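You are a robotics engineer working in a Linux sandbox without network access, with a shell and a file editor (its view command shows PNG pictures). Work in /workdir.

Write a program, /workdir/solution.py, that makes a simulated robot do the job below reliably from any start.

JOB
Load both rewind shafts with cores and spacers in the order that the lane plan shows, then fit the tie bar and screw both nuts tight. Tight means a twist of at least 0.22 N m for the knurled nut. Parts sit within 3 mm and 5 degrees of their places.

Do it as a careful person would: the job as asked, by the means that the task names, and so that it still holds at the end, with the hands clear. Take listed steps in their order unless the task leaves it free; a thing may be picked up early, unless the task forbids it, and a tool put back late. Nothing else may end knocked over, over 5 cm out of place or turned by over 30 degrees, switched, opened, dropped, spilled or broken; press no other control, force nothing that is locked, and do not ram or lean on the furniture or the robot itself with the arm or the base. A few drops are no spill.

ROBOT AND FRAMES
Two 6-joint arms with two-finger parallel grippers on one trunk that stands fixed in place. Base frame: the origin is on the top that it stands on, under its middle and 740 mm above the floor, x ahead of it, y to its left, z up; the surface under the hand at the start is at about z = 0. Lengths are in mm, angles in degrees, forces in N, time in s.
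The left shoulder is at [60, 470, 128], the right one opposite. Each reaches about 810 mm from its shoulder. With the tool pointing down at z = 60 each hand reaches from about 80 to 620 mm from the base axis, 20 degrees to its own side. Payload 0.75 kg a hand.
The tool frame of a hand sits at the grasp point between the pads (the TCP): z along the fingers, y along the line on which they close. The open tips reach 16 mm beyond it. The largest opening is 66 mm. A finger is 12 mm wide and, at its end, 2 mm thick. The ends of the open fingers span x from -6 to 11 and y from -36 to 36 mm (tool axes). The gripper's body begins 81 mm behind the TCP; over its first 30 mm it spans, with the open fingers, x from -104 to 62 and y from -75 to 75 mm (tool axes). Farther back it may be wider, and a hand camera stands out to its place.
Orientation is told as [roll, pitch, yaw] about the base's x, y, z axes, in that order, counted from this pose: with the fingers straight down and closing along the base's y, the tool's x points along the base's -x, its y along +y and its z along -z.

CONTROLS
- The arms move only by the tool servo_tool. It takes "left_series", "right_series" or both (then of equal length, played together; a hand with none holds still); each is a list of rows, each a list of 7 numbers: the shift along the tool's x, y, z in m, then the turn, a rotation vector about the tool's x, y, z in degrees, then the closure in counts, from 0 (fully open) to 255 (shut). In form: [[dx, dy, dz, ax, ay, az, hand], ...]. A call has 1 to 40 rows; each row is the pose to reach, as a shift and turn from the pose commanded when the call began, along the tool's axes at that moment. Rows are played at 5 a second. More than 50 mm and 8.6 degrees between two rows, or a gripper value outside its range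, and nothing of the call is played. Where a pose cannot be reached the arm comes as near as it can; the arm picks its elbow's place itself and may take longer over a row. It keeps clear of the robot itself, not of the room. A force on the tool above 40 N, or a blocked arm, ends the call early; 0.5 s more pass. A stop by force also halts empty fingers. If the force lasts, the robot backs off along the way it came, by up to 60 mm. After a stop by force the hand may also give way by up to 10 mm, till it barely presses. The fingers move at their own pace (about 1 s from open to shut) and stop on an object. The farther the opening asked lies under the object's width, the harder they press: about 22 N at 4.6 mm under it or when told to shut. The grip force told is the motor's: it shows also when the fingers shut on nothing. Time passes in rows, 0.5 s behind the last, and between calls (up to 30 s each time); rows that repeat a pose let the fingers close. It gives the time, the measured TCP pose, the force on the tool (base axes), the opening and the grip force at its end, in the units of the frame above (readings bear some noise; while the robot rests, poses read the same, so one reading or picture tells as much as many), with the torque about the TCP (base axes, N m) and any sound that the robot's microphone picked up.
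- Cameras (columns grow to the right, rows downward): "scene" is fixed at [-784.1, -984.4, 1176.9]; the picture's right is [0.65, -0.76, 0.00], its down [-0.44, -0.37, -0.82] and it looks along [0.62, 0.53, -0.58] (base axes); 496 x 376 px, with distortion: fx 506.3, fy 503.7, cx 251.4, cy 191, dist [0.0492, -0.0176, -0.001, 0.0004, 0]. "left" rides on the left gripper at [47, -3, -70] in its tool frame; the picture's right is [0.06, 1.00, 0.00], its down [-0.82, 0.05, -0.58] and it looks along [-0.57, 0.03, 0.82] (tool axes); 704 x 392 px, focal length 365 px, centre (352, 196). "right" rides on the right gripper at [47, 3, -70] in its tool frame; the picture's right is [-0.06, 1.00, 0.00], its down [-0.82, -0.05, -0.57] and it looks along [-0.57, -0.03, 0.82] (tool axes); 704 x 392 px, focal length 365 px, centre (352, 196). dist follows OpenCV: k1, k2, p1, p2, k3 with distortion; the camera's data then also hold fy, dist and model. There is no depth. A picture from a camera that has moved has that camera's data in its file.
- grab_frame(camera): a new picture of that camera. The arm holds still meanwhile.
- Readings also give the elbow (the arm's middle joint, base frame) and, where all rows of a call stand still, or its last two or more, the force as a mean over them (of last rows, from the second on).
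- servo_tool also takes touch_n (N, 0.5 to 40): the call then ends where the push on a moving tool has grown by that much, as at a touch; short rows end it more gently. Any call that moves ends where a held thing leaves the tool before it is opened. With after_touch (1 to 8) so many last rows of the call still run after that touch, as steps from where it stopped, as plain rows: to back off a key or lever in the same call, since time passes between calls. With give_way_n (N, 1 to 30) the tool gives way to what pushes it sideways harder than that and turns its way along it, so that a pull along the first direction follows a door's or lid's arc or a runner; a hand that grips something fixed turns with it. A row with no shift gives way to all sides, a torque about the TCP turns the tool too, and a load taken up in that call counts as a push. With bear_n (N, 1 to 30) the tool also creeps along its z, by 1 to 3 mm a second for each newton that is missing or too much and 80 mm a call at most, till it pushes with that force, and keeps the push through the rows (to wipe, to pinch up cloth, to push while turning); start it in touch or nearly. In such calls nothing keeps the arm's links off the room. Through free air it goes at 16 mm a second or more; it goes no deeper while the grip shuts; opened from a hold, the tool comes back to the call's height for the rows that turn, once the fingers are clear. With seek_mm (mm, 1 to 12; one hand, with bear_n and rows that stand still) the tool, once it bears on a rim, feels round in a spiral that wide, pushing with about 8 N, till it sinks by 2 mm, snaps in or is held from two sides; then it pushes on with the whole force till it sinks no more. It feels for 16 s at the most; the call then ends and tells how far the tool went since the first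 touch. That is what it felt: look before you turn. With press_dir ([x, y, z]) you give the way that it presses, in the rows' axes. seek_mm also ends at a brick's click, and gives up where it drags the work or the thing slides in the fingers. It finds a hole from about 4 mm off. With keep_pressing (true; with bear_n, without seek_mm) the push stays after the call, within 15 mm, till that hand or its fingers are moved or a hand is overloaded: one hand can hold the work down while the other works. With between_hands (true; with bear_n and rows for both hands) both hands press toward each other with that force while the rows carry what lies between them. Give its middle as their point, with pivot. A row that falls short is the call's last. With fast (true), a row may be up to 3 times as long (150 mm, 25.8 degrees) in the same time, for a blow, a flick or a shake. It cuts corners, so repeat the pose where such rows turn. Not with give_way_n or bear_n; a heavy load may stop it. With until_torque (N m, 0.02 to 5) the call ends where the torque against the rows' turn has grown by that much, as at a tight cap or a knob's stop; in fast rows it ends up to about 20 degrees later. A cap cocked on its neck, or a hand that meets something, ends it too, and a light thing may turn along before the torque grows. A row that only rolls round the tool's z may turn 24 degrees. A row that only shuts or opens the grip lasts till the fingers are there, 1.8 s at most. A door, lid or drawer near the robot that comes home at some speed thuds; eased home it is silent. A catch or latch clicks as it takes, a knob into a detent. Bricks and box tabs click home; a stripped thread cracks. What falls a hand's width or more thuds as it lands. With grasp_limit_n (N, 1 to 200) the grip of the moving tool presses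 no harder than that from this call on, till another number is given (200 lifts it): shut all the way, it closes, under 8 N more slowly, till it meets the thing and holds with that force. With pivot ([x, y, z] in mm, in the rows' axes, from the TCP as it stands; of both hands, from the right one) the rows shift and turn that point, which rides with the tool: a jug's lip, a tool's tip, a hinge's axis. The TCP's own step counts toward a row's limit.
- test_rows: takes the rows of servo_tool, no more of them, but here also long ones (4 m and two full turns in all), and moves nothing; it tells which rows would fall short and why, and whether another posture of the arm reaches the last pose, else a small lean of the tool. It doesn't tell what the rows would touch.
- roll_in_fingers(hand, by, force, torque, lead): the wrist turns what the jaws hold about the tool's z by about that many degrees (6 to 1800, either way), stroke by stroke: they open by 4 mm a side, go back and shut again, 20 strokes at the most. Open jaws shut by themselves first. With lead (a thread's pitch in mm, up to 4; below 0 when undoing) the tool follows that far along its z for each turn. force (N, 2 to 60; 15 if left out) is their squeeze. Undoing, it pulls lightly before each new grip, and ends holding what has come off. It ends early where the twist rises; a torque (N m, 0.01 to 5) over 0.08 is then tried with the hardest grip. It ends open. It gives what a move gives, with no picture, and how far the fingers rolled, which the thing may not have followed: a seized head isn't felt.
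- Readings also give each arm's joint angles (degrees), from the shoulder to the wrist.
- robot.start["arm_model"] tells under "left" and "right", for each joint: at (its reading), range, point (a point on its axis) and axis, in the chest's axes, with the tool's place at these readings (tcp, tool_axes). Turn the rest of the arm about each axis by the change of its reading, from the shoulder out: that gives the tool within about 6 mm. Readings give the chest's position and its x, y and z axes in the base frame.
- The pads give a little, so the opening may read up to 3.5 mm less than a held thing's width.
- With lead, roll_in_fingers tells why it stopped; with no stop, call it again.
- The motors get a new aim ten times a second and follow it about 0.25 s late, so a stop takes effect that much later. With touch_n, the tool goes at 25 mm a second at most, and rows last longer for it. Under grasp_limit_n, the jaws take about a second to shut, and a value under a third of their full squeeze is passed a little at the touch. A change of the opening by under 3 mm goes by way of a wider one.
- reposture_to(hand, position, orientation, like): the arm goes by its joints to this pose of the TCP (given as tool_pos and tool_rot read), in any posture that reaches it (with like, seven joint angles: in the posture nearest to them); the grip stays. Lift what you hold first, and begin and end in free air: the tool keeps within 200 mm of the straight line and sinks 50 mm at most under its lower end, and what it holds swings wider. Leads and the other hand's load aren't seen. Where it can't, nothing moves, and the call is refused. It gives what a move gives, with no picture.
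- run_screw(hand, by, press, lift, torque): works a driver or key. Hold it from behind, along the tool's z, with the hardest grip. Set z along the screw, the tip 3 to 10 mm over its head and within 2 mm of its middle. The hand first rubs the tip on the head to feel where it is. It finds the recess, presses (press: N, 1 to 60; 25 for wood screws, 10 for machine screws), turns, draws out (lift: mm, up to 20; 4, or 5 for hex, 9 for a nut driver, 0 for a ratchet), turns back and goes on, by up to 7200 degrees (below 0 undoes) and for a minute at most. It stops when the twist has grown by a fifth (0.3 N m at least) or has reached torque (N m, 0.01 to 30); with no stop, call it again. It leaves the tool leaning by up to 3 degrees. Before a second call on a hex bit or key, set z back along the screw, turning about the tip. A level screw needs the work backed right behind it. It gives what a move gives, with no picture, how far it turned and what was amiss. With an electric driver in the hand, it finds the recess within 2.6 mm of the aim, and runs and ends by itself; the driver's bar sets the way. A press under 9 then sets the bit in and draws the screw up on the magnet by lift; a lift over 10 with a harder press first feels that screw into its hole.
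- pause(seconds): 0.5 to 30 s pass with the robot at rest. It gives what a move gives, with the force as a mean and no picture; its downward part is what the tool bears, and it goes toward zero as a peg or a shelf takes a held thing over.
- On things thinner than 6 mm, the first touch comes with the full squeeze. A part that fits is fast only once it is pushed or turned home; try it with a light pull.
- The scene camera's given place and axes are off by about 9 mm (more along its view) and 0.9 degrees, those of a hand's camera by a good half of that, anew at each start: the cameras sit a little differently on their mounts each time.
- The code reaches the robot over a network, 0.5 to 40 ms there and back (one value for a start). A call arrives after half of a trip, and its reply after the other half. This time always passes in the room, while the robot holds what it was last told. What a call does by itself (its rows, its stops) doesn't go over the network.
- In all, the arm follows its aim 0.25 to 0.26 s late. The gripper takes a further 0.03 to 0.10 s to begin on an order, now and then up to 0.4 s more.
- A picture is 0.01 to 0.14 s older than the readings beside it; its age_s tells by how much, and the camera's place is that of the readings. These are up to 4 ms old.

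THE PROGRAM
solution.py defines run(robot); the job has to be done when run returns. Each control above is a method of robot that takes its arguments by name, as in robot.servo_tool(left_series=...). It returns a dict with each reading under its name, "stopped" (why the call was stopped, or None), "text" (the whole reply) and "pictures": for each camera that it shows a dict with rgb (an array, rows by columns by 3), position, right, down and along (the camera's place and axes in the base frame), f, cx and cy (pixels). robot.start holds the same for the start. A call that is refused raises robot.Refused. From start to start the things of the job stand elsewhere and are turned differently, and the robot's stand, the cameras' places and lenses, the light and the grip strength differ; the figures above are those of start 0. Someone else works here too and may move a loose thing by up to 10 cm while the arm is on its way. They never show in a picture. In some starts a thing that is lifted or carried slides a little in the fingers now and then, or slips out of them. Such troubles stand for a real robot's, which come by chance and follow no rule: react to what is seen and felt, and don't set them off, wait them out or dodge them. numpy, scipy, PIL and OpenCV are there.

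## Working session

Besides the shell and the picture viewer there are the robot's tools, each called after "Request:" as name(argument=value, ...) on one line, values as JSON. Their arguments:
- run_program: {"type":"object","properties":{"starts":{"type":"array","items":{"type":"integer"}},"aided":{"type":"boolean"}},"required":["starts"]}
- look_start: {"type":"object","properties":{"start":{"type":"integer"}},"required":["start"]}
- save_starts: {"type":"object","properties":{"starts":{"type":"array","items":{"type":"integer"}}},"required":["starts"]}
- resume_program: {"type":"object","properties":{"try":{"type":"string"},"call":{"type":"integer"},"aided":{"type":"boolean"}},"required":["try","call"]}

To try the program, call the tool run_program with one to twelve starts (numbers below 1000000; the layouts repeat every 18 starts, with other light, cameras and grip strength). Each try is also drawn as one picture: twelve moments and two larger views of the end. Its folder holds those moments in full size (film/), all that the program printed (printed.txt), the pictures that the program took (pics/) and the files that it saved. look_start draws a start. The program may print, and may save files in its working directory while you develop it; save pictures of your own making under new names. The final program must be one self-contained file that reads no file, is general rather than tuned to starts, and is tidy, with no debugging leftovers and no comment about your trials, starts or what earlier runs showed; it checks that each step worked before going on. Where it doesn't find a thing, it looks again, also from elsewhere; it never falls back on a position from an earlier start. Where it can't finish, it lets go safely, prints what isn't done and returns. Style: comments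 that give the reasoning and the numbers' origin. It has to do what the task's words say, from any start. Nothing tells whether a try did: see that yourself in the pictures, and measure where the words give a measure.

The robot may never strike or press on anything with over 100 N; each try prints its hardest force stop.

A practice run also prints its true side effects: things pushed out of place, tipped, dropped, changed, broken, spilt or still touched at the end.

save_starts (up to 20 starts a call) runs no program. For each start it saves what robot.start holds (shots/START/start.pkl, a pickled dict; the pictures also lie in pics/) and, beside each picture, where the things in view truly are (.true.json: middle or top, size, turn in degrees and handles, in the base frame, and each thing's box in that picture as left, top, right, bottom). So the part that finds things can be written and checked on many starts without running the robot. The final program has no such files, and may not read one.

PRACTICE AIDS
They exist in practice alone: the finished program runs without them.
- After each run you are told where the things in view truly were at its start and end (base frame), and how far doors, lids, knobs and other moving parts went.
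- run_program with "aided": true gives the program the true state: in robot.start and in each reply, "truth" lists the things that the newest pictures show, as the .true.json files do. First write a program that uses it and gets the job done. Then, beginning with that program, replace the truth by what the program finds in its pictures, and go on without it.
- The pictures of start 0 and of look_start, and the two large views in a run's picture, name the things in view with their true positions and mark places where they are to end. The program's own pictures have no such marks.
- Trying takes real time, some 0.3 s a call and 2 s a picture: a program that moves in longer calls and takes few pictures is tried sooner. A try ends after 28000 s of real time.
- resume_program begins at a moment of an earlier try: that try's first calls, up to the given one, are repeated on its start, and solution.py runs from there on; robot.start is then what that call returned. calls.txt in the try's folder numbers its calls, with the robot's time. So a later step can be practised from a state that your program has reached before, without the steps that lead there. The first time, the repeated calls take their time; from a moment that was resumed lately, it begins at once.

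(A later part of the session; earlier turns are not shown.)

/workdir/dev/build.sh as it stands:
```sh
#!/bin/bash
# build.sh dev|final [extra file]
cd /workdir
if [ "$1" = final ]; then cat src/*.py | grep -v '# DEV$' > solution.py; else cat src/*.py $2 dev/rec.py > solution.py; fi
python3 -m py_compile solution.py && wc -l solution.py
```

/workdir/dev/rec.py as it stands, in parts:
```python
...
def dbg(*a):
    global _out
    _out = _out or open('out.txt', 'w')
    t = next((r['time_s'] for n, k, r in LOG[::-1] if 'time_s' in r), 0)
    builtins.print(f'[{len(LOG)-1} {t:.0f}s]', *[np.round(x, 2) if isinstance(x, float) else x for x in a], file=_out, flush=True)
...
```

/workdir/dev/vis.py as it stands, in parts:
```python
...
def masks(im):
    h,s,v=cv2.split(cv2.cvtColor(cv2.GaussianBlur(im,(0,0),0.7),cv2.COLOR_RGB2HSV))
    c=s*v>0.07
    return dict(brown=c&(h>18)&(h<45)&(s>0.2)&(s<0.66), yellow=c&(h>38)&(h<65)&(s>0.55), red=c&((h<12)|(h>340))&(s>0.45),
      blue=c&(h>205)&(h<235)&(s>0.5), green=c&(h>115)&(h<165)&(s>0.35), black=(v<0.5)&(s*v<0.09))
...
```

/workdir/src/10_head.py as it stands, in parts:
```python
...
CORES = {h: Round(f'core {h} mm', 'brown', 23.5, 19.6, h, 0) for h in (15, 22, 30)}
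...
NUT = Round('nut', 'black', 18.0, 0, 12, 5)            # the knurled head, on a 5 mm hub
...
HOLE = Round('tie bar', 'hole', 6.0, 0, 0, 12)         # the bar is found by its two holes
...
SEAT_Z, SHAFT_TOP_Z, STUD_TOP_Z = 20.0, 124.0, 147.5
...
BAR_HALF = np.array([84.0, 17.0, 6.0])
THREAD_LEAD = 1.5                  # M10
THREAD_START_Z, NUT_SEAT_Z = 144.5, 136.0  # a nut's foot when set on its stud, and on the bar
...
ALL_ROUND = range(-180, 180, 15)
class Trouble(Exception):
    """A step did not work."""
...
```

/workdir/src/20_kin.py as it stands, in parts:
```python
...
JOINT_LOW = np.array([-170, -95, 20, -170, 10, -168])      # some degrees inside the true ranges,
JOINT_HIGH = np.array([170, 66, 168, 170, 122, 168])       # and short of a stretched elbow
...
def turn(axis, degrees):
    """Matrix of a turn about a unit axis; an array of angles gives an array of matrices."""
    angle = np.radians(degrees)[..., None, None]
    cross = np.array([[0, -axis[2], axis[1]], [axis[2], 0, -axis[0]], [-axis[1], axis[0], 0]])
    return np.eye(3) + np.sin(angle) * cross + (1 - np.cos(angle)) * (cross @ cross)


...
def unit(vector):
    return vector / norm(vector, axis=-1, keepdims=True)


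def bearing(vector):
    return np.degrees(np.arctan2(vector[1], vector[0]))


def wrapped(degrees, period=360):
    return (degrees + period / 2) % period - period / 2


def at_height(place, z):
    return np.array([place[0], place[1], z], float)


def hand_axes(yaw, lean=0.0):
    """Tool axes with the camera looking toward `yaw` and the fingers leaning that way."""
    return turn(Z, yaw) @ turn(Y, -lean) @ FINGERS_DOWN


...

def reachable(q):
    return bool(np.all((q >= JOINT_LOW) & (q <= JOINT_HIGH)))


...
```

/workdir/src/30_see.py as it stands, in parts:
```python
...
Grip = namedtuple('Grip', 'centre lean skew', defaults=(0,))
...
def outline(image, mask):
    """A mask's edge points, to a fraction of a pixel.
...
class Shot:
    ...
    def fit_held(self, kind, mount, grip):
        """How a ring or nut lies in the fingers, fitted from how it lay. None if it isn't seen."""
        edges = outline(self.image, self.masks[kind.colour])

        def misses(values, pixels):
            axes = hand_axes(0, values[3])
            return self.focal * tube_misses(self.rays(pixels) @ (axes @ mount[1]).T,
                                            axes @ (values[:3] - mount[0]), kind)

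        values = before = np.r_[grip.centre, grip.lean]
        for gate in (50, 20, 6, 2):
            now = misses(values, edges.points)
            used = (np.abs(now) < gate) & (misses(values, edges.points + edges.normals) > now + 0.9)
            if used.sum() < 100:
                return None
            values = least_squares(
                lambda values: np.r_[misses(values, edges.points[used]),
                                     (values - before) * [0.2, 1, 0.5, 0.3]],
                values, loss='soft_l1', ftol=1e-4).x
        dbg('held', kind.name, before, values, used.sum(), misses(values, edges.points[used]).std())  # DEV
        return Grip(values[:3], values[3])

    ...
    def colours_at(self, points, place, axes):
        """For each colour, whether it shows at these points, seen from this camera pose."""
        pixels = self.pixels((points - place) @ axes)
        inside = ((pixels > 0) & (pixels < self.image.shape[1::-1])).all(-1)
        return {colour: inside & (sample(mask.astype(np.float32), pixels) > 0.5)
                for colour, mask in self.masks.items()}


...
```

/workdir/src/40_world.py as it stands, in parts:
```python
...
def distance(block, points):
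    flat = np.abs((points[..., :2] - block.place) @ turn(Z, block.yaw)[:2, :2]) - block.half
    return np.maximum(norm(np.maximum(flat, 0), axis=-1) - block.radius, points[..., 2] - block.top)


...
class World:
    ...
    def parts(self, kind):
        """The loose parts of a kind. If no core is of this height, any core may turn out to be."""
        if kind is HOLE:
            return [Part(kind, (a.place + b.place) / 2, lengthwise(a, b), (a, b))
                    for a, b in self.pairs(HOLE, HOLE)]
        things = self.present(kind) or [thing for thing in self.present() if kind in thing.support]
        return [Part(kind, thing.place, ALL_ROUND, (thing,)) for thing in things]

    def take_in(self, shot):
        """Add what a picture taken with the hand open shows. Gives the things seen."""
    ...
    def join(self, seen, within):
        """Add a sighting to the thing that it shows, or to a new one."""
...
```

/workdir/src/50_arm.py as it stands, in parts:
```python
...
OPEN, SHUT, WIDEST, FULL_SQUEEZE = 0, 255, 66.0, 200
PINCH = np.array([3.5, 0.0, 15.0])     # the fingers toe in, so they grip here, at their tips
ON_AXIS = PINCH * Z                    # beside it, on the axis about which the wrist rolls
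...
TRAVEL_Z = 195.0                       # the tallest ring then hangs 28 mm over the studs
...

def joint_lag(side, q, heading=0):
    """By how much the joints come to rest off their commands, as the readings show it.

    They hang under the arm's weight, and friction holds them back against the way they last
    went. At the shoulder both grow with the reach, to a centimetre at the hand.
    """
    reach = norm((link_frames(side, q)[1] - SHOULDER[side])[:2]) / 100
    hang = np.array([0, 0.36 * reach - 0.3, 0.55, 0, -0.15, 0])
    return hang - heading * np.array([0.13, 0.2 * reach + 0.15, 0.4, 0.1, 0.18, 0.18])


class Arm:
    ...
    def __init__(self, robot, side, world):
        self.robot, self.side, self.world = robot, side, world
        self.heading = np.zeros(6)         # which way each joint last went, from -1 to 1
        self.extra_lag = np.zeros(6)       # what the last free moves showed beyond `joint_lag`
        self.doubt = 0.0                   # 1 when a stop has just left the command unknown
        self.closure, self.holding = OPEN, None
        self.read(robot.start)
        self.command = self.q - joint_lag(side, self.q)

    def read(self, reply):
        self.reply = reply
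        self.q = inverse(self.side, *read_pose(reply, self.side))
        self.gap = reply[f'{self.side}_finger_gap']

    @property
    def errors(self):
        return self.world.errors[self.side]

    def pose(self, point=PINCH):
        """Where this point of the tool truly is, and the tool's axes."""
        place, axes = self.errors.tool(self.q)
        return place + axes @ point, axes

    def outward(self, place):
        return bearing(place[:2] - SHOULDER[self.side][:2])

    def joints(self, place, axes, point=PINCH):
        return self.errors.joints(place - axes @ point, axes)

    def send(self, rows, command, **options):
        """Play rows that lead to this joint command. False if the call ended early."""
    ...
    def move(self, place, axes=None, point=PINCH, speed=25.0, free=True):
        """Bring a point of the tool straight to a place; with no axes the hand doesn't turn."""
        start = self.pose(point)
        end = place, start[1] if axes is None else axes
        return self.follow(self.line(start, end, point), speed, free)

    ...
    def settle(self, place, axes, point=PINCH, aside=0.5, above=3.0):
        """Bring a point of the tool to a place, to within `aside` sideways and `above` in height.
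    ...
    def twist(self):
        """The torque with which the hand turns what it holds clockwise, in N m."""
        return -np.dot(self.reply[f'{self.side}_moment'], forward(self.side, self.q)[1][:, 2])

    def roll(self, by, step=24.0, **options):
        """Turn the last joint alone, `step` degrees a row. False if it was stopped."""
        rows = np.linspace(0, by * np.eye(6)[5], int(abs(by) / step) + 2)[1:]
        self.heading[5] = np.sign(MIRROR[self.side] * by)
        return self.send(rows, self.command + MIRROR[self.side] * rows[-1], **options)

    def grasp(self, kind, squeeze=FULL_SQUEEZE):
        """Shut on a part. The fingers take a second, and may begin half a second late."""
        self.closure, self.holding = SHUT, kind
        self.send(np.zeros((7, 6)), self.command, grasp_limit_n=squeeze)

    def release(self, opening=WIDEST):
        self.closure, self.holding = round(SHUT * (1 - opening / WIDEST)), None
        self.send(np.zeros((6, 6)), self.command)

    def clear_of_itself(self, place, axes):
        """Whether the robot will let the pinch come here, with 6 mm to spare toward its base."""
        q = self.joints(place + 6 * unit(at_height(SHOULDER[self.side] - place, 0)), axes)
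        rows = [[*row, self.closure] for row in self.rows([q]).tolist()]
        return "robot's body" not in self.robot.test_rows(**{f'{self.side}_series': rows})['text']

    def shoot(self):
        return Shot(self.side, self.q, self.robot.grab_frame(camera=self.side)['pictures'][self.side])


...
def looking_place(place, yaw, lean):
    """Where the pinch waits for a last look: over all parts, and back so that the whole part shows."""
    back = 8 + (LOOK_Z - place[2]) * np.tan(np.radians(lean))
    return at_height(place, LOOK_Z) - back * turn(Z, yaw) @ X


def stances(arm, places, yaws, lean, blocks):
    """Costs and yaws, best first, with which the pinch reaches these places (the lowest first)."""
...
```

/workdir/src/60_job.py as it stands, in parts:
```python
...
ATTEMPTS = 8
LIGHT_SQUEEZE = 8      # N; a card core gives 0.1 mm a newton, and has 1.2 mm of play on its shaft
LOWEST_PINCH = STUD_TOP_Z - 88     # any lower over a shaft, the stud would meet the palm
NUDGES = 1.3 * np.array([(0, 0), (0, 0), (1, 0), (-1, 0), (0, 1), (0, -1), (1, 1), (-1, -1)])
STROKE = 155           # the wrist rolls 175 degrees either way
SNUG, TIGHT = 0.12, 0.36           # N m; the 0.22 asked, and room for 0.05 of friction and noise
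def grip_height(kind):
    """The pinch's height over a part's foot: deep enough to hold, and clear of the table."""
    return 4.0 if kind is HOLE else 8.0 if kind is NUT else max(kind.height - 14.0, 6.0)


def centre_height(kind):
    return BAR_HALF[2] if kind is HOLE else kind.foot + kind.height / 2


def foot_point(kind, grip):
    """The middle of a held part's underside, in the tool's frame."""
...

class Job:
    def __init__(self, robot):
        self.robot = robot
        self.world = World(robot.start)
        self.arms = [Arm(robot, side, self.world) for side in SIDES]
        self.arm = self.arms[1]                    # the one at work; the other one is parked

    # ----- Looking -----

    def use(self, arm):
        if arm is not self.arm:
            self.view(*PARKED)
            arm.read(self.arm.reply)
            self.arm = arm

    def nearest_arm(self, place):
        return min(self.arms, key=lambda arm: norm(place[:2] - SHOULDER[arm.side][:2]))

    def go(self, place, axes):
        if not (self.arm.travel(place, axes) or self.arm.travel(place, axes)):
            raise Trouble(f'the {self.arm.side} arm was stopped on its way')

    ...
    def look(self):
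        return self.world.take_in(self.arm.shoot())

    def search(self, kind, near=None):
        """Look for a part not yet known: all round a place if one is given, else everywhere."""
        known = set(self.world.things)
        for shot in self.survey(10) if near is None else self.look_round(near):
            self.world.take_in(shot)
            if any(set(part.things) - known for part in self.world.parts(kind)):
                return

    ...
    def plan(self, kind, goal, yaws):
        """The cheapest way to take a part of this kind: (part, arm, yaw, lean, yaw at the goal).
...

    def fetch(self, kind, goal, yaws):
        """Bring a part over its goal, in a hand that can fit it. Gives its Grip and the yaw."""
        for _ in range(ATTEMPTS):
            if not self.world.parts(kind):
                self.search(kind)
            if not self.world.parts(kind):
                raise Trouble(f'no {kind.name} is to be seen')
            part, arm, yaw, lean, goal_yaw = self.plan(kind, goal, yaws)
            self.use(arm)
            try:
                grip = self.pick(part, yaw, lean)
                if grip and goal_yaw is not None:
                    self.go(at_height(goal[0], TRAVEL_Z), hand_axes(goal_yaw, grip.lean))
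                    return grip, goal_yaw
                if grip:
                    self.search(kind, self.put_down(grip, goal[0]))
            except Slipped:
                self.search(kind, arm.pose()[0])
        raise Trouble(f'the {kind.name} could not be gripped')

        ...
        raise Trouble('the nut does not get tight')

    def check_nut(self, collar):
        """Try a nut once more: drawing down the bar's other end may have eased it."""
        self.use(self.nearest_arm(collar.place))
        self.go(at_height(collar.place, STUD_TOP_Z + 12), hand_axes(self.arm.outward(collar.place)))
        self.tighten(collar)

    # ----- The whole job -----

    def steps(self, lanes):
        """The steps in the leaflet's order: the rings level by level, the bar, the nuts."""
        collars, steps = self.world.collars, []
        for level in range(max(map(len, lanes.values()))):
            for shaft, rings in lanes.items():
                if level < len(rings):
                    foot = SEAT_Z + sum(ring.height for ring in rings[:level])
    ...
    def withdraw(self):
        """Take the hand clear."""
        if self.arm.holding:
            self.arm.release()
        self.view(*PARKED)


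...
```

```bash
cd /workdir && cp -r src dev/src_016 && python3 - <<'EOF'
import re
p='src/30_see.py'; s=open(p).read()
s=s.replace('''        """How a ring or nut lies in the fingers, fitted from how it lay. None if it isn't seen."""
        edges = outline(self.image, self.masks[kind.colour])
''','''        """How a ring or nut lies in the fingers, fitted from how it lay. None if it isn't seen."""
        edges = outline(self.image, self.masks[kind.colour])
        kind = kind._replace(inner=0)              # a shaft may fill the bore
''')
open(p,'w').write(s)

p='src/50_arm.py'; s=open(p).read()
s=s.replace("self.closure, self.holding = OPEN, None\n        self.read","self.closure, self.holding, self.grip = OPEN, None, None\n        self.read")
s=s.replace('''    def outward(self, place):''','''    @property
    def foot(self):
        """The middle of the held part's underside, in the tool's frame."""
        return self.grip.centre - centre_height(self.holding) * Z @ hand_axes(0, self.grip.lean)

    def outward(self, place):''')
s=s.replace('''def joint_lag(side''','''def centre_height(kind):
    return BAR_HALF[2] if kind is HOLE else kind.foot + kind.height / 2


def joint_lag(side''')
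s=s.replace('''    def grasp(self, kind, squeeze=FULL_SQUEEZE):
        """Shut on a part. The fingers take a second, and may begin half a second late."""
        self.closure, self.holding = SHUT, kind
        self.send(np.zeros((7, 6)), self.command, grasp_limit_n=squeeze)
''','''    def grasp(self, kind, foot, squeeze):
        """Shut on a part whose foot is at this place. That takes up to two seconds."""
        self.closure, self.holding = SHUT, kind
        self.send(np.zeros((8, 6)), self.command, grasp_limit_n=squeeze)
        tcp, axes = self.pose(np.zeros(3))
        centre = (foot + centre_height(kind) * Z - tcp) @ axes
        dbg('gripped', self.gap, self.reply[f'{self.side}_grip_force'], centre)  # DEV
        self.grip = Grip(centre * (1, 0, 1), np.degrees(np.arctan2(-axes[2, 0], -axes[2, 2])))
''')
open(p,'w').write(s)

p='src/60_job.py'; s=open(p).read()
a=s.index('def centre_height'); b=s.index('class Job')
s=s[:a]+'''def squeeze_for(kind):
    return LIGHT_SQUEEZE if kind in CORES.values() else FULL_SQUEEZE


'''+s[b:]
s=s.replace("LIGHT_SQUEEZE = 8      # N; a card core gives 0.1 mm a newton, and has 1.2 mm of play on its shaft","LIGHT_SQUEEZE = 7      # N; a card core gives 0.1 mm a newton, and has 1.2 mm of play on its shaft")
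a=s.index('    def fetch('); b=s.index('    # ----- The whole job')
s=s[:a]+'''    def install(self, kind, goal, yaws, fit):
        """Fetch a part and let `fit(yaw)` fit it. If that fails, put it down and take it anew."""
        for _ in range(ATTEMPTS):
            if not self.world.parts(kind):
                self.search(kind)
            if not self.world.parts(kind):
                raise Trouble(f'no {kind.name} is to be seen')
            part, arm, yaw, lean, goal_yaw = self.plan(kind, goal, yaws)
            self.use(arm)
            if not self.pick(part, yaw, lean):
                continue
            if goal_yaw is not None:
                self.go(at_height(goal[0], TRAVEL_Z), hand_axes(goal_yaw, lean))
                if fit(goal_yaw):
                    return
            self.search(kind, self.put_down(goal[0]))
        raise Trouble(f'the {kind.name} does not go on')

    def pick(self, part, yaw, lean):
        """Grip a part where it lies. False if it has been moved or the hand doesn't get there."""
        arm, kind, axes = self.arm, part.kind, hand_axes(yaw, lean)
        top = kind.foot + kind.height
        self.go(looking_place(at_height(part.place, grip_height(kind)), yaw, lean), axes)
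        seen = [thing for thing in self.look() if thing in part.things]
        if not seen:
            dbg('NOT THERE', [(t.kind.name, t.place) for t in self.world.things[-2:]])  # DEV
            self.forget(part)
            if all(norm(other.place - part.place) > 130 for other in self.world.parts(kind)):
                self.search(kind, part.place)
        if not seen or seen[0].kind is not kind:
            return False
        middle = at_height(np.mean([thing.place for thing in part.things], axis=0), 0)
        # A nut has to lie on the axis about which the wrist will turn it.
        point, aside = (ON_AXIS, 0.5) if kind is NUT else (PINCH, 1)
        if not (arm.settle(middle + (top + 10) * Z, axes, point, 2, 4)
                and arm.settle(middle + grip_height(kind) * Z, axes, point, aside, 1.5)):
            return False
        self.forget(part)
        arm.grasp(kind, middle, squeeze_for(kind))
        return True

    def forget(self, part):
        for thing in part.things:
            thing.there = False

    def put_down(self, goal):
        """Put the held part on a free spot where the arm nearest to `goal` can take it upright."""
        arm, kind, blocks = self.arm, self.arm.holding, self.world.blocks()
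        taker, lean = self.nearest_arm(goal), arm.grip.lean
        options = []
        for spot in itertools.product(range(130, 420, 25), range(-300, 301, 25)):
            places = [at_height(spot, z) for z in (grip_height(kind), 60)]
            ends = places[0] + np.outer((-60, 0, 60), Y) * (kind is HOLE)
            room = min(distance(block, ends).min() for block in blocks)
            if room > 40 and taker.joints(places[1], hand_axes(0))[2] > 40:
                options.append((norm(places[0] - goal) / 10 - min(room, 75), places))
        for _, places in sorted(options, key=lambda option: option[0]):
            ways = stances(arm, places, (-90, 90) if kind is HOLE else ALL_ROUND, lean, blocks)
            cost, yaw = min(ways, default=(np.inf, None))
            if cost < abs(lean) / 8 + 4 and arm.clear_of_itself(places[0], hand_axes(yaw, lean)):
                break
        else:
            raise Trouble(f'there is no room to put the {kind.name} down')
        place = at_height(places[0], 0)
        dbg('put down', place, yaw)  # DEV
        self.go(place + 55 * Z, hand_axes(yaw, lean))
        self.line_up(yaw, place + 8 * Z, aside=3)
        self.lower(place, 5)
        arm.release()
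        return place

    # ----- Handling the held part -----

    def measure(self):
        """See how the part lies in the fingers now. Gives by how much it has tipped."""
        arm, grip = self.arm, self.arm.grip
        shot, (camera, view) = arm.shoot(), arm.errors.mount
        if arm.holding is HOLE:
            axes = hand_axes(-grip.skew, grip.lean).T
            off = shot.fit_bar((grip.centre - camera) @ view, view.T @ axes)
            if off is not None:
                arm.grip = Grip(grip.centre + axes @ off[:3], grip.lean + off[3], grip.skew + off[4])
        else:
            arm.grip = shot.fit_held(arm.holding, (camera, view), grip) or grip
        return arm.grip.lean - grip.lean

    def line_up(self, yaw, place, aside=0.6):
        """Hold the part level with its foot at a place. It may slide, so look after each move."""
        arm = self.arm
        self.measure()
        for _ in range(4):
            # The wrist will turn a nut, so the hand stays upright. The stud levels the nut.
            axes = hand_axes(yaw - arm.grip.skew, 0 if arm.holding is NUT else arm.grip.lean)
            if not (reachable(arm.joints(place, axes, arm.foot), beyond=2)
                    and arm.settle(place, axes, arm.foot, aside)):
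                dbg('NO LINE UP', arm.joints(place, axes, arm.foot))  # DEV
                break
            before = arm.grip
            self.measure()
            if norm(np.hstack(arm.grip) - np.hstack(before)) < 1.2:
                return True
        return False

    def lower(self, place, speed):
        """Take the held part's foot to a place. Gives by how much it stays above that."""
        arm = self.arm
        arm.move(place, None, arm.foot, speed, free=False)
        dbg('lowered', place[2], arm.pose(arm.foot)[0] - place, arm.gap, [(t['centre'], t['tilt']) for t in arm.reply.get('truth', []) if norm(t['centre'] - arm.pose(arm.grip.centre)[0]) < 14])  # DEV
        return arm.pose(arm.foot)[0][2] - place[2]

    # ----- Rings -----

    def load_ring(self, kind, collar, foot):
        """Put a ring on a shaft, with its foot at the height `foot`."""
        lowest = max(foot + 1.5, LOWEST_PINCH - grip_height(kind))
        goal = [at_height(collar.place, z) for z in (lowest + grip_height(kind), STUD_TOP_Z)]
        for _ in range(ATTEMPTS):
            with suppress(Slipped):                # it may well have slipped onto its shaft
                self.install(kind, goal, ALL_ROUND, partial(self.slide_on, collar, lowest))
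            last_held = self.arm.pose()[0]
            high = self.ring_too_high(kind, collar, foot)
            if high is not None and high < 6:
                return
            if high is not None:
                raise Trouble(f'the {kind.name} sticks on its shaft')
            self.search(kind, last_held)
        raise Trouble(f'the {kind.name} keeps slipping')

    def slide_on(self, collar, lowest, yaw):
        """Guide the held ring down a shaft, and let go with its foot at the height `lowest`."""
        # A ring that meets the shaft's taper with its near side tips in the fingers and wedges.
        # Met with its far side, the wrist gives way. So the aim is short of the middle.
        ahead, short = turn(Z, yaw) @ X, 1.2
        for _ in range(4):
            aim = at_height(collar.place, SHAFT_TOP_Z) - short * ahead
            if not self.line_up(yaw, aim + 8 * Z):
                break
            tipped = 0
            for depth in (17, 23, 29):             # a squeezed core needs a push to pass the taper
                past_taper = depth - self.lower(aim - depth * Z, 3) > 13
                tipped += self.measure()
                dbg('TIPPED' if abs(tipped) > 5 else 'tipped', tipped)  # DEV
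                if abs(tipped) > 5:
                    break
                if past_taper:
                    self.lower(at_height(aim, lowest), 8)
                    self.arm.release()
                    return True
            short += np.clip(tipped / 8, -1.2, 1.2)
            self.lower(aim + 16 * Z, 5)
        return False

    def ring_too_high(self, kind, collar, foot):
        """How far over `foot` the ring's colour begins on the shaft. None if it isn't there."""
        yaw = self.arm.outward(collar.place)
        self.go(at_height(collar.place, TRAVEL_Z) - 90 * turn(Z, yaw) @ X, hand_axes(yaw))
        shot = self.arm.shoot()
        self.world.take_in(shot)
        camera = self.world.camera(shot)
        near_side = at_height(collar.place + kind.outer * unit(camera[0][:2] - collar.place), 0)
        points = near_side + np.outer(np.arange(foot, STUD_TOP_Z), Z)
        shown = shot.colours_at(points[None], *camera)[kind.colour][0]
        dbg('SEATED', ''.join('.#'[int(v)] for v in shown))  # DEV
        return next((high for high in range(len(shown) - 8) if shown[high:high + 8].all()), None)

    # ----- The tie bar -----

    def fit_bar(self):
        plate = self.world.plate()
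        goal = [at_height(plate.place, z + grip_height(HOLE)) for z in (SHAFT_TOP_Z, STUD_TOP_Z + 8)]
        for _ in range(ATTEMPTS):
            with suppress(Slipped):
                self.install(HOLE, goal, (plate.yaw, plate.yaw + 180), self.lay_bar)
            if self.bar_seated():
                return
            self.search(HOLE, self.arm.pose()[0])
        raise Trouble('the tie bar keeps slipping')

    def lay_bar(self, yaw):
        """Lower the held bar over both studs, and let go."""
        middle = self.world.plate().place
        for nudge in NUDGES:
            aim = at_height(middle + nudge, STUD_TOP_Z)
            if not self.line_up(yaw, aim + 8 * Z, aside=0.5):
                break
            # With one end on top of its stud, the bar tips in the fingers by about 10 degrees.
            if self.lower(aim - 10 * Z, 3) < 6 and abs(self.measure()) < 3:
                self.lower(at_height(middle, SHAFT_TOP_Z + 1), 4)
                self.arm.release()
                return True
            dbg('BAR AGAIN')  # DEV
            self.lower(aim + 18 * Z, 5)
        return False

    def bar_seated(self):
        """Whether the hand, where it has let go, sees the bar lie level on the shafts."""
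        shot, plate = self.arm.shoot(), self.world.plate()
        camera, view = self.world.camera(shot)
        axes = turn(Z, bearing(view[:, 2]) + wrapped(plate.yaw - bearing(view[:, 2]), 180))
        centre = at_height(plate.place, SHAFT_TOP_Z + BAR_HALF[2])
        off = shot.fit_bar((centre - camera) @ view, view.T @ axes)
        return off is not None and np.abs(off).max() < 4

    # ----- The nuts -----

    def screw_nut(self, collar):
        goal = [at_height(collar.place, z + grip_height(NUT)) for z in (NUT_SEAT_Z, STUD_TOP_Z + 5)]
        for _ in range(ATTEMPTS):
            try:
                self.install(NUT, goal, ALL_ROUND, partial(self.start_nut, collar))
                self.run_down(collar)
                return self.tighten(collar)
            except Slipped:
                self.search(NUT, self.arm.pose()[0])
        raise Trouble('the nut keeps slipping')

    def start_nut(self, collar, yaw):
        """Set the held nut on its stud and turn it till it bears a light pull."""
        arm = self.arm
        for nudge in NUDGES:
            aim = at_height(collar.place + nudge, STUD_TOP_Z)
            if not self.line_up(yaw, aim + 6 * Z, aside=0.5):
                break
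            self.lower(aim - 7 * Z, 3)
            before = arm.rolled
            runs_free = arm.roll(STROKE - before, until_torque=SNUG)       # else it is cocked
            if runs_free and self.lower(aim + 6 * Z, 3) < -6:
                self.lower(aim - 3 * Z, 3)
                return True
            dbg('NUT AGAIN')  # DEV
            arm.roll(max(before - 90, -STROKE) - arm.rolled)
            self.lower(aim + 10 * Z, 3)
        return False

    def grip_nut(self, collar, foot, squeeze):
        """Wind the wrist back and take a new hold of the nut on this stud."""
        arm, place = self.arm, at_height(collar.place, foot)
        arm.release(2 * NUT.outer + 14)
        arm.roll(-STROKE - arm.rolled)
        axes = hand_axes(bearing(-arm.pose()[1][:, 0]))
        arm.settle(place + grip_height(NUT) * Z, axes, ON_AXIS, 1, 2)
        arm.grasp(NUT, place, squeeze)

    def run_down(self, collar):
        """Turn the nut down with a light grip till it is snug. The hand follows the thread."""
        foot = THREAD_START_Z
        for _ in range(14):
            self.grip_nut(collar, max(foot, NUT_SEAT_Z + 1), LIGHT_SQUEEZE + 1)
            before = self.arm.rolled
            runs_free = self.arm.roll(STROKE - before, until_torque=SNUG)
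            foot -= (self.arm.rolled - before) / 360 * THREAD_LEAD
            dbg('stroke', foot, self.arm.twist, [(t['centre'], t['tilt']) for t in self.arm.reply.get('truth', []) if 'nut' in t['name']])  # DEV
            if not runs_free and foot < NUT_SEAT_Z + 1.5:
                return
        raise Trouble('the nut does not come down on the tie bar')

    def tighten(self, collar):
        """Turn on in small steps, reading the twist. Over 0.6 N m the fingers would slip off."""
        arm = self.arm
        for _ in range(3):
            self.grip_nut(collar, NUT_SEAT_Z + 1, FULL_SQUEEZE)
            gap, twists = arm.gap, [0]
            while arm.rolled < 0 and arm.gap > gap - 1.5:
                arm.roll(np.clip(50 * (TIGHT - twists[-1]), 1.5, 1.5 * len(twists)), step=4)
                twists.append(arm.twist)
                if min(twists[-2:]) > TIGHT - 0.05 and twists[-1] > TIGHT:
                    dbg('TIGHT', np.array(twists), arm.rolled + STROKE, arm.gap - gap)  # DEV
                    return arm.release()
            dbg('NOT TIGHT', np.array(twists), arm.gap - gap)  # DEV
        raise Trouble('the nut does not get tight')

    def check_nut(self, collar):
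        """Try a nut once more: drawing down the bar's other end may have eased it."""
        self.use(self.nearest_arm(collar.place))
        self.go(at_height(collar.place, STUD_TOP_Z + 12), hand_axes(self.arm.outward(collar.place)))
        self.tighten(collar)

'''+s[b:]
s=s.replace('''        """Take the hand clear."""
        if self.arm.holding:
            self.arm.release()
''','''        """Take the hand clear."""
        if self.arm.holding:
            self.arm.release()
''')
open(p,'w').write(s)
p='src/20_kin.py'; s=open(p).read()
s=s.replace('''def reachable(q):
    return bool(np.all((q >= JOINT_LOW) & (q <= JOINT_HIGH)))''','''def reachable(q, beyond=0):
    return bool(np.all((q >= JOINT_LOW - beyond) & (q <= JOINT_HIGH + beyond)))''')
open(p,'w').write(s)
EOF
dev/build.sh dev; python3 -c "
import pickle;S=pickle.load(open('/workdir/runs/016_start2/log.pkl','rb'))[0][2];print([j['range'] for j in S['arm_model']['left']['joints']] if 'joints' in S['arm_model']['left'] else S['arm_model']['left'])"
```

```text
1463 solution.py
{'at': [50.92, 13.61, 0.0, 62.36, -0.01, 104.74, 50.76], 'range': [[-175.0, 175.0], [-104.0, 70.0], [0.0, 0.0], [2.0, 178.0], [-175.0, 175.0], [-105.0, 126.0], [-175.0, 175.0]], 'point': [[60.0, 470.0, -48.0], [60.0, 470.0, 0.0], [60.0, 470.0, 0.0], [141.0, 370.3, 277.6], [263.3, 219.7, 326.1], [324.5, 144.4, 350.3], [323.7, 145.4, 245.6]], 'axis': [[0.0, 0.0, -1.0], [0.7762, 0.6305, 0.0], [0.0, 0.0, 0.0], [0.7762, 0.6305, 0.0], [-0.6117, 0.7531, -0.2424], [0.7762, 0.6305, 0.0001], [0.0078, -0.0098, 0.9999]], 'slides': [False, False, False, False, False, False, False], 'tcp': [323.0, 146.3, 150.6], 'tool_axes': [[-1.0, 0.0019, 0.007], [0.002, 1.0, 0.0098], [-0.007, 0.0098, -0.9999]]}
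```

Request:
run_program(starts=[2,3,12,13,15,16], aided=true)

```text
start 2: the program ran to its end; ended at 926 s after 529 calls; force stops 0; side effects: none; picture: runs/017_start2/film.png
truly, at the start (base frame, mm): narrow core middle [90.0, -85.0, 8.0], turned -42.0 degrees; narrow spacer middle [249.0, -170.0, 8.0], turned -165.0 degrees; medium spacer middle [285.0, -388.0, 11.0], turned 67.0 degrees; medium core middle [59.0, 139.0, 11.0], turned 17.0 degrees; narrow core middle [246.0, -33.0, 8.0], turned -164.0 degrees; narrow spacer middle [360.0, -239.0, 8.0], turned -64.0 degrees; wide spacer middle [466.0, -214.0, 15.0], turned 58.0 degrees; wide core middle [231.0, 58.0, 15.0], turned -149.0 degrees; medium core middle [420.0, -391.0, 11.0], turned -73.0 degrees; medium spacer middle [457.0, 324.0, 11.0], turned 112.0 degrees; tie bar middle [492.0, 96.0, 6.0], turned 104.0 degrees; knurled nut middle [301.0, 191.0, 9.0], turned -117.0 degrees; knurled nut middle [531.0, -78.0, 9.0], turned 65.0 degrees; leaflet middle [663.0, 230.0, 133.0], turned -90.0 degrees
truly, at the end (base frame, mm): narrow core middle [364.0, 38.0, 27.0], turned -21.0 degrees; narrow spacer middle [364.0, -78.0, 27.0], turned 164.0 degrees; medium spacer middle [364.0, -78.0, 113.0], turned 96.0 degrees; medium core middle [364.0, 38.0, 112.0], turned 32.0 degrees; narrow core middle [364.0, 38.0, 64.0], turned -87.0 degrees; narrow spacer middle [364.0, -78.0, 64.0], turned -49.0 degrees; wide spacer middle [364.0, 38.0, 86.0], turned 88.0 degrees; wide core middle [364.0, -78.0, 87.0], turned -179.0 degrees; medium core middle [364.0, -78.0, 46.0], turned 31.0 degrees; medium spacer middle [364.0, 38.0, 46.0], turned 97.0 degrees; tie bar middle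 [363.0, -19.0, 129.0], turned 90.0 degrees; knurled nut middle [364.0, 38.0, 144.0], turned 157.0 degrees; knurled nut middle [364.0, -78.0, 153.0], turned 76.0 degrees
Stopped: no nut is to be seen. Not done: nut B, last check of nut A.

start 3: the program ran to its end; ended at 1287 s after 770 calls; force stops 6, the hardest at 56 N; side effects: none; picture: runs/017_start3/film.png
truly, at the start (base frame, mm): narrow core middle [207.0, 48.0, 8.0], turned 141.0 degrees; narrow spacer middle [357.0, -357.0, 8.0], turned -98.0 degrees; medium spacer middle [156.0, -71.0, 11.0], turned 137.0 degrees; medium core middle [85.0, 324.0, 11.0], turned -151.0 degrees; narrow core middle [391.0, 160.0, 8.0], turned 30.0 degrees; narrow spacer middle [508.0, -308.0, 8.0], turned 97.0 degrees; wide spacer middle [408.0, -205.0, 15.0], turned 37.0 degrees; wide core middle [372.0, 274.0, 15.0], turned 59.0 degrees; medium core middle [450.0, -10.0, 11.0], turned -87.0 degrees; medium spacer middle [459.0, 313.0, 11.0], turned 128.0 degrees; tie bar middle [263.0, -250.0, 6.0], turned 161.0 degrees; knurled nut middle [299.0, 286.0, 9.0], turned -128.0 degrees; knurled nut middle [464.0, 58.0, 9.0], turned -105.0 degrees; leaflet middle [632.0, 210.0, 133.0], turned -90.0 degrees
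truly, at the end (base frame, mm): narrow core middle [364.0, 38.0, 27.0], turned 155.0 degrees; narrow spacer middle [364.0, -78.0, 27.0], turned -66.0 degrees; medium spacer middle [364.0, 38.0, 46.0], turned 153.0 degrees; medium core middle [364.0, -78.0, 46.0], turned 91.0 degrees; narrow core middle [364.0, 38.0, 64.0], turned 15.0 degrees; narrow spacer middle [364.0, -78.0, 64.0], turned 97.0 degrees; wide spacer middle [364.0, 38.0, 87.0], turned 67.0 degrees; wide core middle [364.0, -78.0, 87.0], turned 29.0 degrees; medium core middle [364.0, 38.0, 112.0], turned -13.0 degrees; medium spacer middle [364.0, -78.0, 113.0], turned 83.0 degrees; tie bar middle [363.0, -20.0, 129.0], turned -90.0 degrees; knurled nut middle [364.0, 38.0, 144.0], turned 174.0 degrees; knurled nut middle [225.0, -74.0, 9.0], turned 75.0 degrees
Stopped: the nut does not go on. Not done: nut B, last check of nut A.

start 12: the program ran to its end; ended at 1672 s after 1022 calls; force stops 11, the hardest at 52 N; side effects: none; picture: runs/017_start12/film.png
truly, at the start (base frame, mm): narrow core middle [184.0, -11.0, 8.0], turned 62.0 degrees; narrow spacer middle [213.0, -479.0, 8.0], turned -95.0 degrees; medium spacer middle [124.0, -310.0, 11.0], turned -75.0 degrees; medium core middle [454.0, 272.0, 11.0], turned 171.0 degrees; narrow core middle [378.0, 117.0, 8.0], turned -69.0 degrees; narrow spacer middle [442.0, -301.0, 8.0], turned -161.0 degrees; wide spacer middle [477.0, -149.0, 15.0], turned -109.0 degrees; wide core middle [318.0, 290.0, 15.0], turned 58.0 degrees; medium core middle [268.0, -255.0, 11.0], turned 177.0 degrees; medium spacer middle [495.0, 26.0, 11.0], turned 76.0 degrees; tie bar middle [129.0, -171.0, 6.0], turned -122.0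 degrees; knurled nut middle [285.0, 21.0, 9.0], turned 17.0 degrees; knurled nut middle [475.0, -384.0, 9.0], turned 136.0 degrees; leaflet middle [667.0, 76.0, 133.0], turned -90.0 degrees
truly, at the end (base frame, mm): narrow core middle [364.0, -62.0, 27.0], turned 29.0 degrees; narrow spacer middle [364.0, -178.0, 64.0], turned -50.0 degrees; medium spacer middle [364.0, -62.0, 46.0], turned -91.0 degrees; medium core middle [364.0, -62.0, 113.0], turned 131.0 degrees; narrow core middle [364.0, -62.0, 64.0], turned -81.0 degrees; narrow spacer middle [364.0, -178.0, 27.0], turned -161.0 degrees; wide spacer middle [364.0, -62.0, 87.0], turned -109.0 degrees; wide core middle [364.0, -178.0, 87.0], turned -17.0 degrees; medium core middle [364.0, -178.0, 46.0], turned -137.0 degrees; medium spacer middle [364.0, -178.0, 113.0], turned 75.0 degrees; tie bar middle [364.0, -120.0, 130.0], turned -91.0 degrees; knurled nut middle [374.0, 16.0, 9.0], turned 108.0 degrees; knurled nut middle [364.0, -62.0, 153.0], turned -150.0 degrees
Stopped: the right arm was stopped on its way. Not done: nut A, nut B, last check of nut A.

start 13: the program ran to its end; ended at 969 s after 516 calls; force stops 0; side effects: none; picture: runs/017_start13/film.png
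truly, at the start (base frame, mm): narrow core middle [446.0, -36.0, 8.0], turned -126.0 degrees; medium spacer middle [361.0, -370.0, 11.0], turned -123.0 degrees; medium core middle [215.0, 291.0, 11.0], turned -13.0 degrees; narrow core middle [293.0, 278.0, 8.0], turned 105.0 degrees; narrow spacer middle [59.0, -203.0, 8.0], turned -175.0 degrees; wide spacer middle [369.0, -237.0, 15.0], turned 96.0 degrees; wide core middle [434.0, 103.0, 15.0], turned 159.0 degrees; medium core middle [445.0, -190.0, 11.0], turned -31.0 degrees; medium spacer middle [422.0, 262.0, 11.0], turned 161.0 degrees; tie bar middle [137.0, 55.0, 6.0], turned -119.0 degrees; knurled nut middle [355.0, -149.0, 9.0], turned 37.0 degrees; leaflet middle [609.0, 255.0, 133.0], turned -93.0 degrees; lane plan middle [602.0, -186.0, 133.0], turned -90.0 degrees
truly, at the end (base frame, mm): narrow core middle [314.0, 88.0, 64.0], turned -141.0 degrees; narrow spacer middle [314.0, -28.0, 27.0], turned 129.0 degrees; medium spacer middle [314.0, -28.0, 112.0], turned -2.0 degrees; medium core middle [314.0, 88.0, 112.0], turned -27.0 degrees; narrow core middle [314.0, 88.0, 27.0], turned 88.0 degrees; narrow spacer middle [314.0, -28.0, 64.0], turned 155.0 degrees; wide spacer middle [314.0, 88.0, 86.0], turned 111.0 degrees; wide core middle [314.0, -28.0, 86.0], turned 130.0 degrees; medium core middle [314.0, -28.0, 46.0], turned -16.0 degrees; medium spacer middle [314.0, 88.0, 46.0], turned 133.0 degrees; tie bar middle [313.0, 29.0, 129.0], turned -90.0 degrees; knurled nut middle [314.0, -28.0, 144.0], turned -10.0 degrees; knurled nut middle [314.0, 88.0, 144.0], turned 81.0 degrees

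start 15: the program ran to its end; ended at 318 s after 180 calls; force stops 0; side effects: none; picture: runs/017_start15/film.png
truly, at the start (base frame, mm): narrow core middle [154.0, 125.0, 8.0], turned 28.0 degrees; narrow spacer middle [153.0, -223.0, 8.0], turned 131.0 degrees; medium spacer middle [447.0, -435.0, 11.0], turned 179.0 degrees; medium core middle [274.0, 106.0, 11.0], turned -21.0 degrees; narrow core middle [309.0, 284.0, 8.0], turned -30.0 degrees; narrow spacer middle [276.0, -484.0, 8.0], turned -47.0 degrees; wide spacer middle [423.0, -314.0, 15.0], turned -34.0 degrees; wide core middle [424.0, -151.0, 15.0], turned 156.0 degrees; medium spacer middle [137.0, 249.0, 11.0], turned -164.0 degrees; tie bar middle [159.0, -68.0, 6.0], turned -57.0 degrees; knurled nut middle [239.0, 226.0, 9.0], turned -165.0 degrees; knurled nut middle [309.0, -322.0, 9.0], turned -67.0 degrees; lane plan middle [613.0, -297.0, 133.0], turned -90.0 degrees; leaflet middle [576.0, 250.0, 133.0], turned -84.0 degrees
truly, at the end (base frame, mm): narrow core middle [314.0, -12.0, 28.0], turned 30.0 degrees; narrow spacer middle [314.0, -128.0, 28.0], turned 112.0 degrees; medium spacer middle [314.0, -12.0, 46.0], turned -165.0 degrees; medium core middle [274.0, 106.0, 11.0], turned -21.0 degrees; narrow core middle [219.0, 295.0, 8.0], turned -34.0 degrees; narrow spacer middle [276.0, -484.0, 8.0], turned -47.0 degrees; wide spacer middle [423.0, -314.0, 15.0], turned -34.0 degrees; wide core middle [424.0, -151.0, 15.0], turned 156.0 degrees; medium core middle [314.0, -128.0, 46.0], turned 111.0 degrees; medium spacer middle [137.0, 249.0, 11.0], turned -164.0 degrees; tie bar middle [159.0, -68.0, 6.0], turned -57.0 degrees; knurled nut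 middle [239.0, 226.0, 9.0], turned -165.0 degrees; knurled nut middle [309.0, -322.0, 9.0], turned -67.0 degrees
Stopped: the core 15 mm does not go on. Not done: core 15 mm on shaft A, spacer 15 mm on shaft B, spacer 30 mm on shaft A, core 30 mm on shaft B, core 22 mm on shaft A, spacer 22 mm on shaft B, tie bar, nut A, nut B, last check of nut A.

start 16: the program ran to its end; ended at 832 s after 470 calls; force stops 0; side effects: none; picture: runs/017_start16/film.png
truly, at the start (base frame, mm): narrow core middle [343.0, 239.0, 8.0], turned -55.0 degrees; narrow spacer middle [321.0, -242.0, 8.0], turned -87.0 degrees; medium spacer middle [387.0, -333.0, 11.0], turned 174.0 degrees; medium core middle [261.0, 153.0, 11.0], turned 2.0 degrees; narrow core middle [513.0, 147.0, 8.0], turned 30.0 degrees; narrow spacer middle [380.0, -414.0, 8.0], turned 41.0 degrees; wide spacer middle [155.0, -343.0, 15.0], turned 69.0 degrees; wide core middle [208.0, 14.0, 15.0], turned 126.0 degrees; medium core middle [488.0, -80.0, 11.0], turned 86.0 degrees; medium spacer middle [418.0, 105.0, 11.0], turned 75.0 degrees; tie bar middle [160.0, -128.0, 6.0], turned -103.0 degrees; knurled nut middle [522.0, 48.0, 9.0], turned -95.0 degrees; knurled nut middle [303.0, -387.0, 9.0], turned 167.0 degrees; lane plan middle [618.0, -347.0, 133.0], turned -91.0 degrees; leaflet middle [669.0, 187.0, 133.0], turned -91.0 degrees
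truly, at the end (base frame, mm): narrow core middle [364.0, -12.0, 64.0], turned -71.0 degrees; narrow spacer middle [364.0, -128.0, 64.0], turned -149.0 degrees; medium spacer middle [364.0, -128.0, 113.0], turned 177.0 degrees; medium core middle [364.0, -12.0, 113.0], turned 3.0 degrees; narrow core middle [364.0, -12.0, 27.0], turned -2.0 degrees; narrow spacer middle [364.0, -128.0, 27.0], turned 42.0 degrees; wide spacer middle [364.0, -12.0, 87.0], turned -48.0 degrees; wide core middle [364.0, -128.0, 87.0], turned 95.0 degrees; medium core middle [364.0, -128.0, 46.0], turned 29.0 degrees; medium spacer middle [364.0, -12.0, 46.0], turned 60.0 degrees; tie bar middle [364.0, -70.0, 130.0], turned -90.0 degrees; knurled nut middle [522.0, 48.0, 9.0], turned -95.0 degrees; knurled nut middle [233.0, -2.0, 9.0], turned -132.0 degrees; lane plan middle [618.0, -347.0, 133.0], turned -91.0 degrees
Stopped: the nut does not go on. Not done: nut A, nut B, last check of nut A.
```

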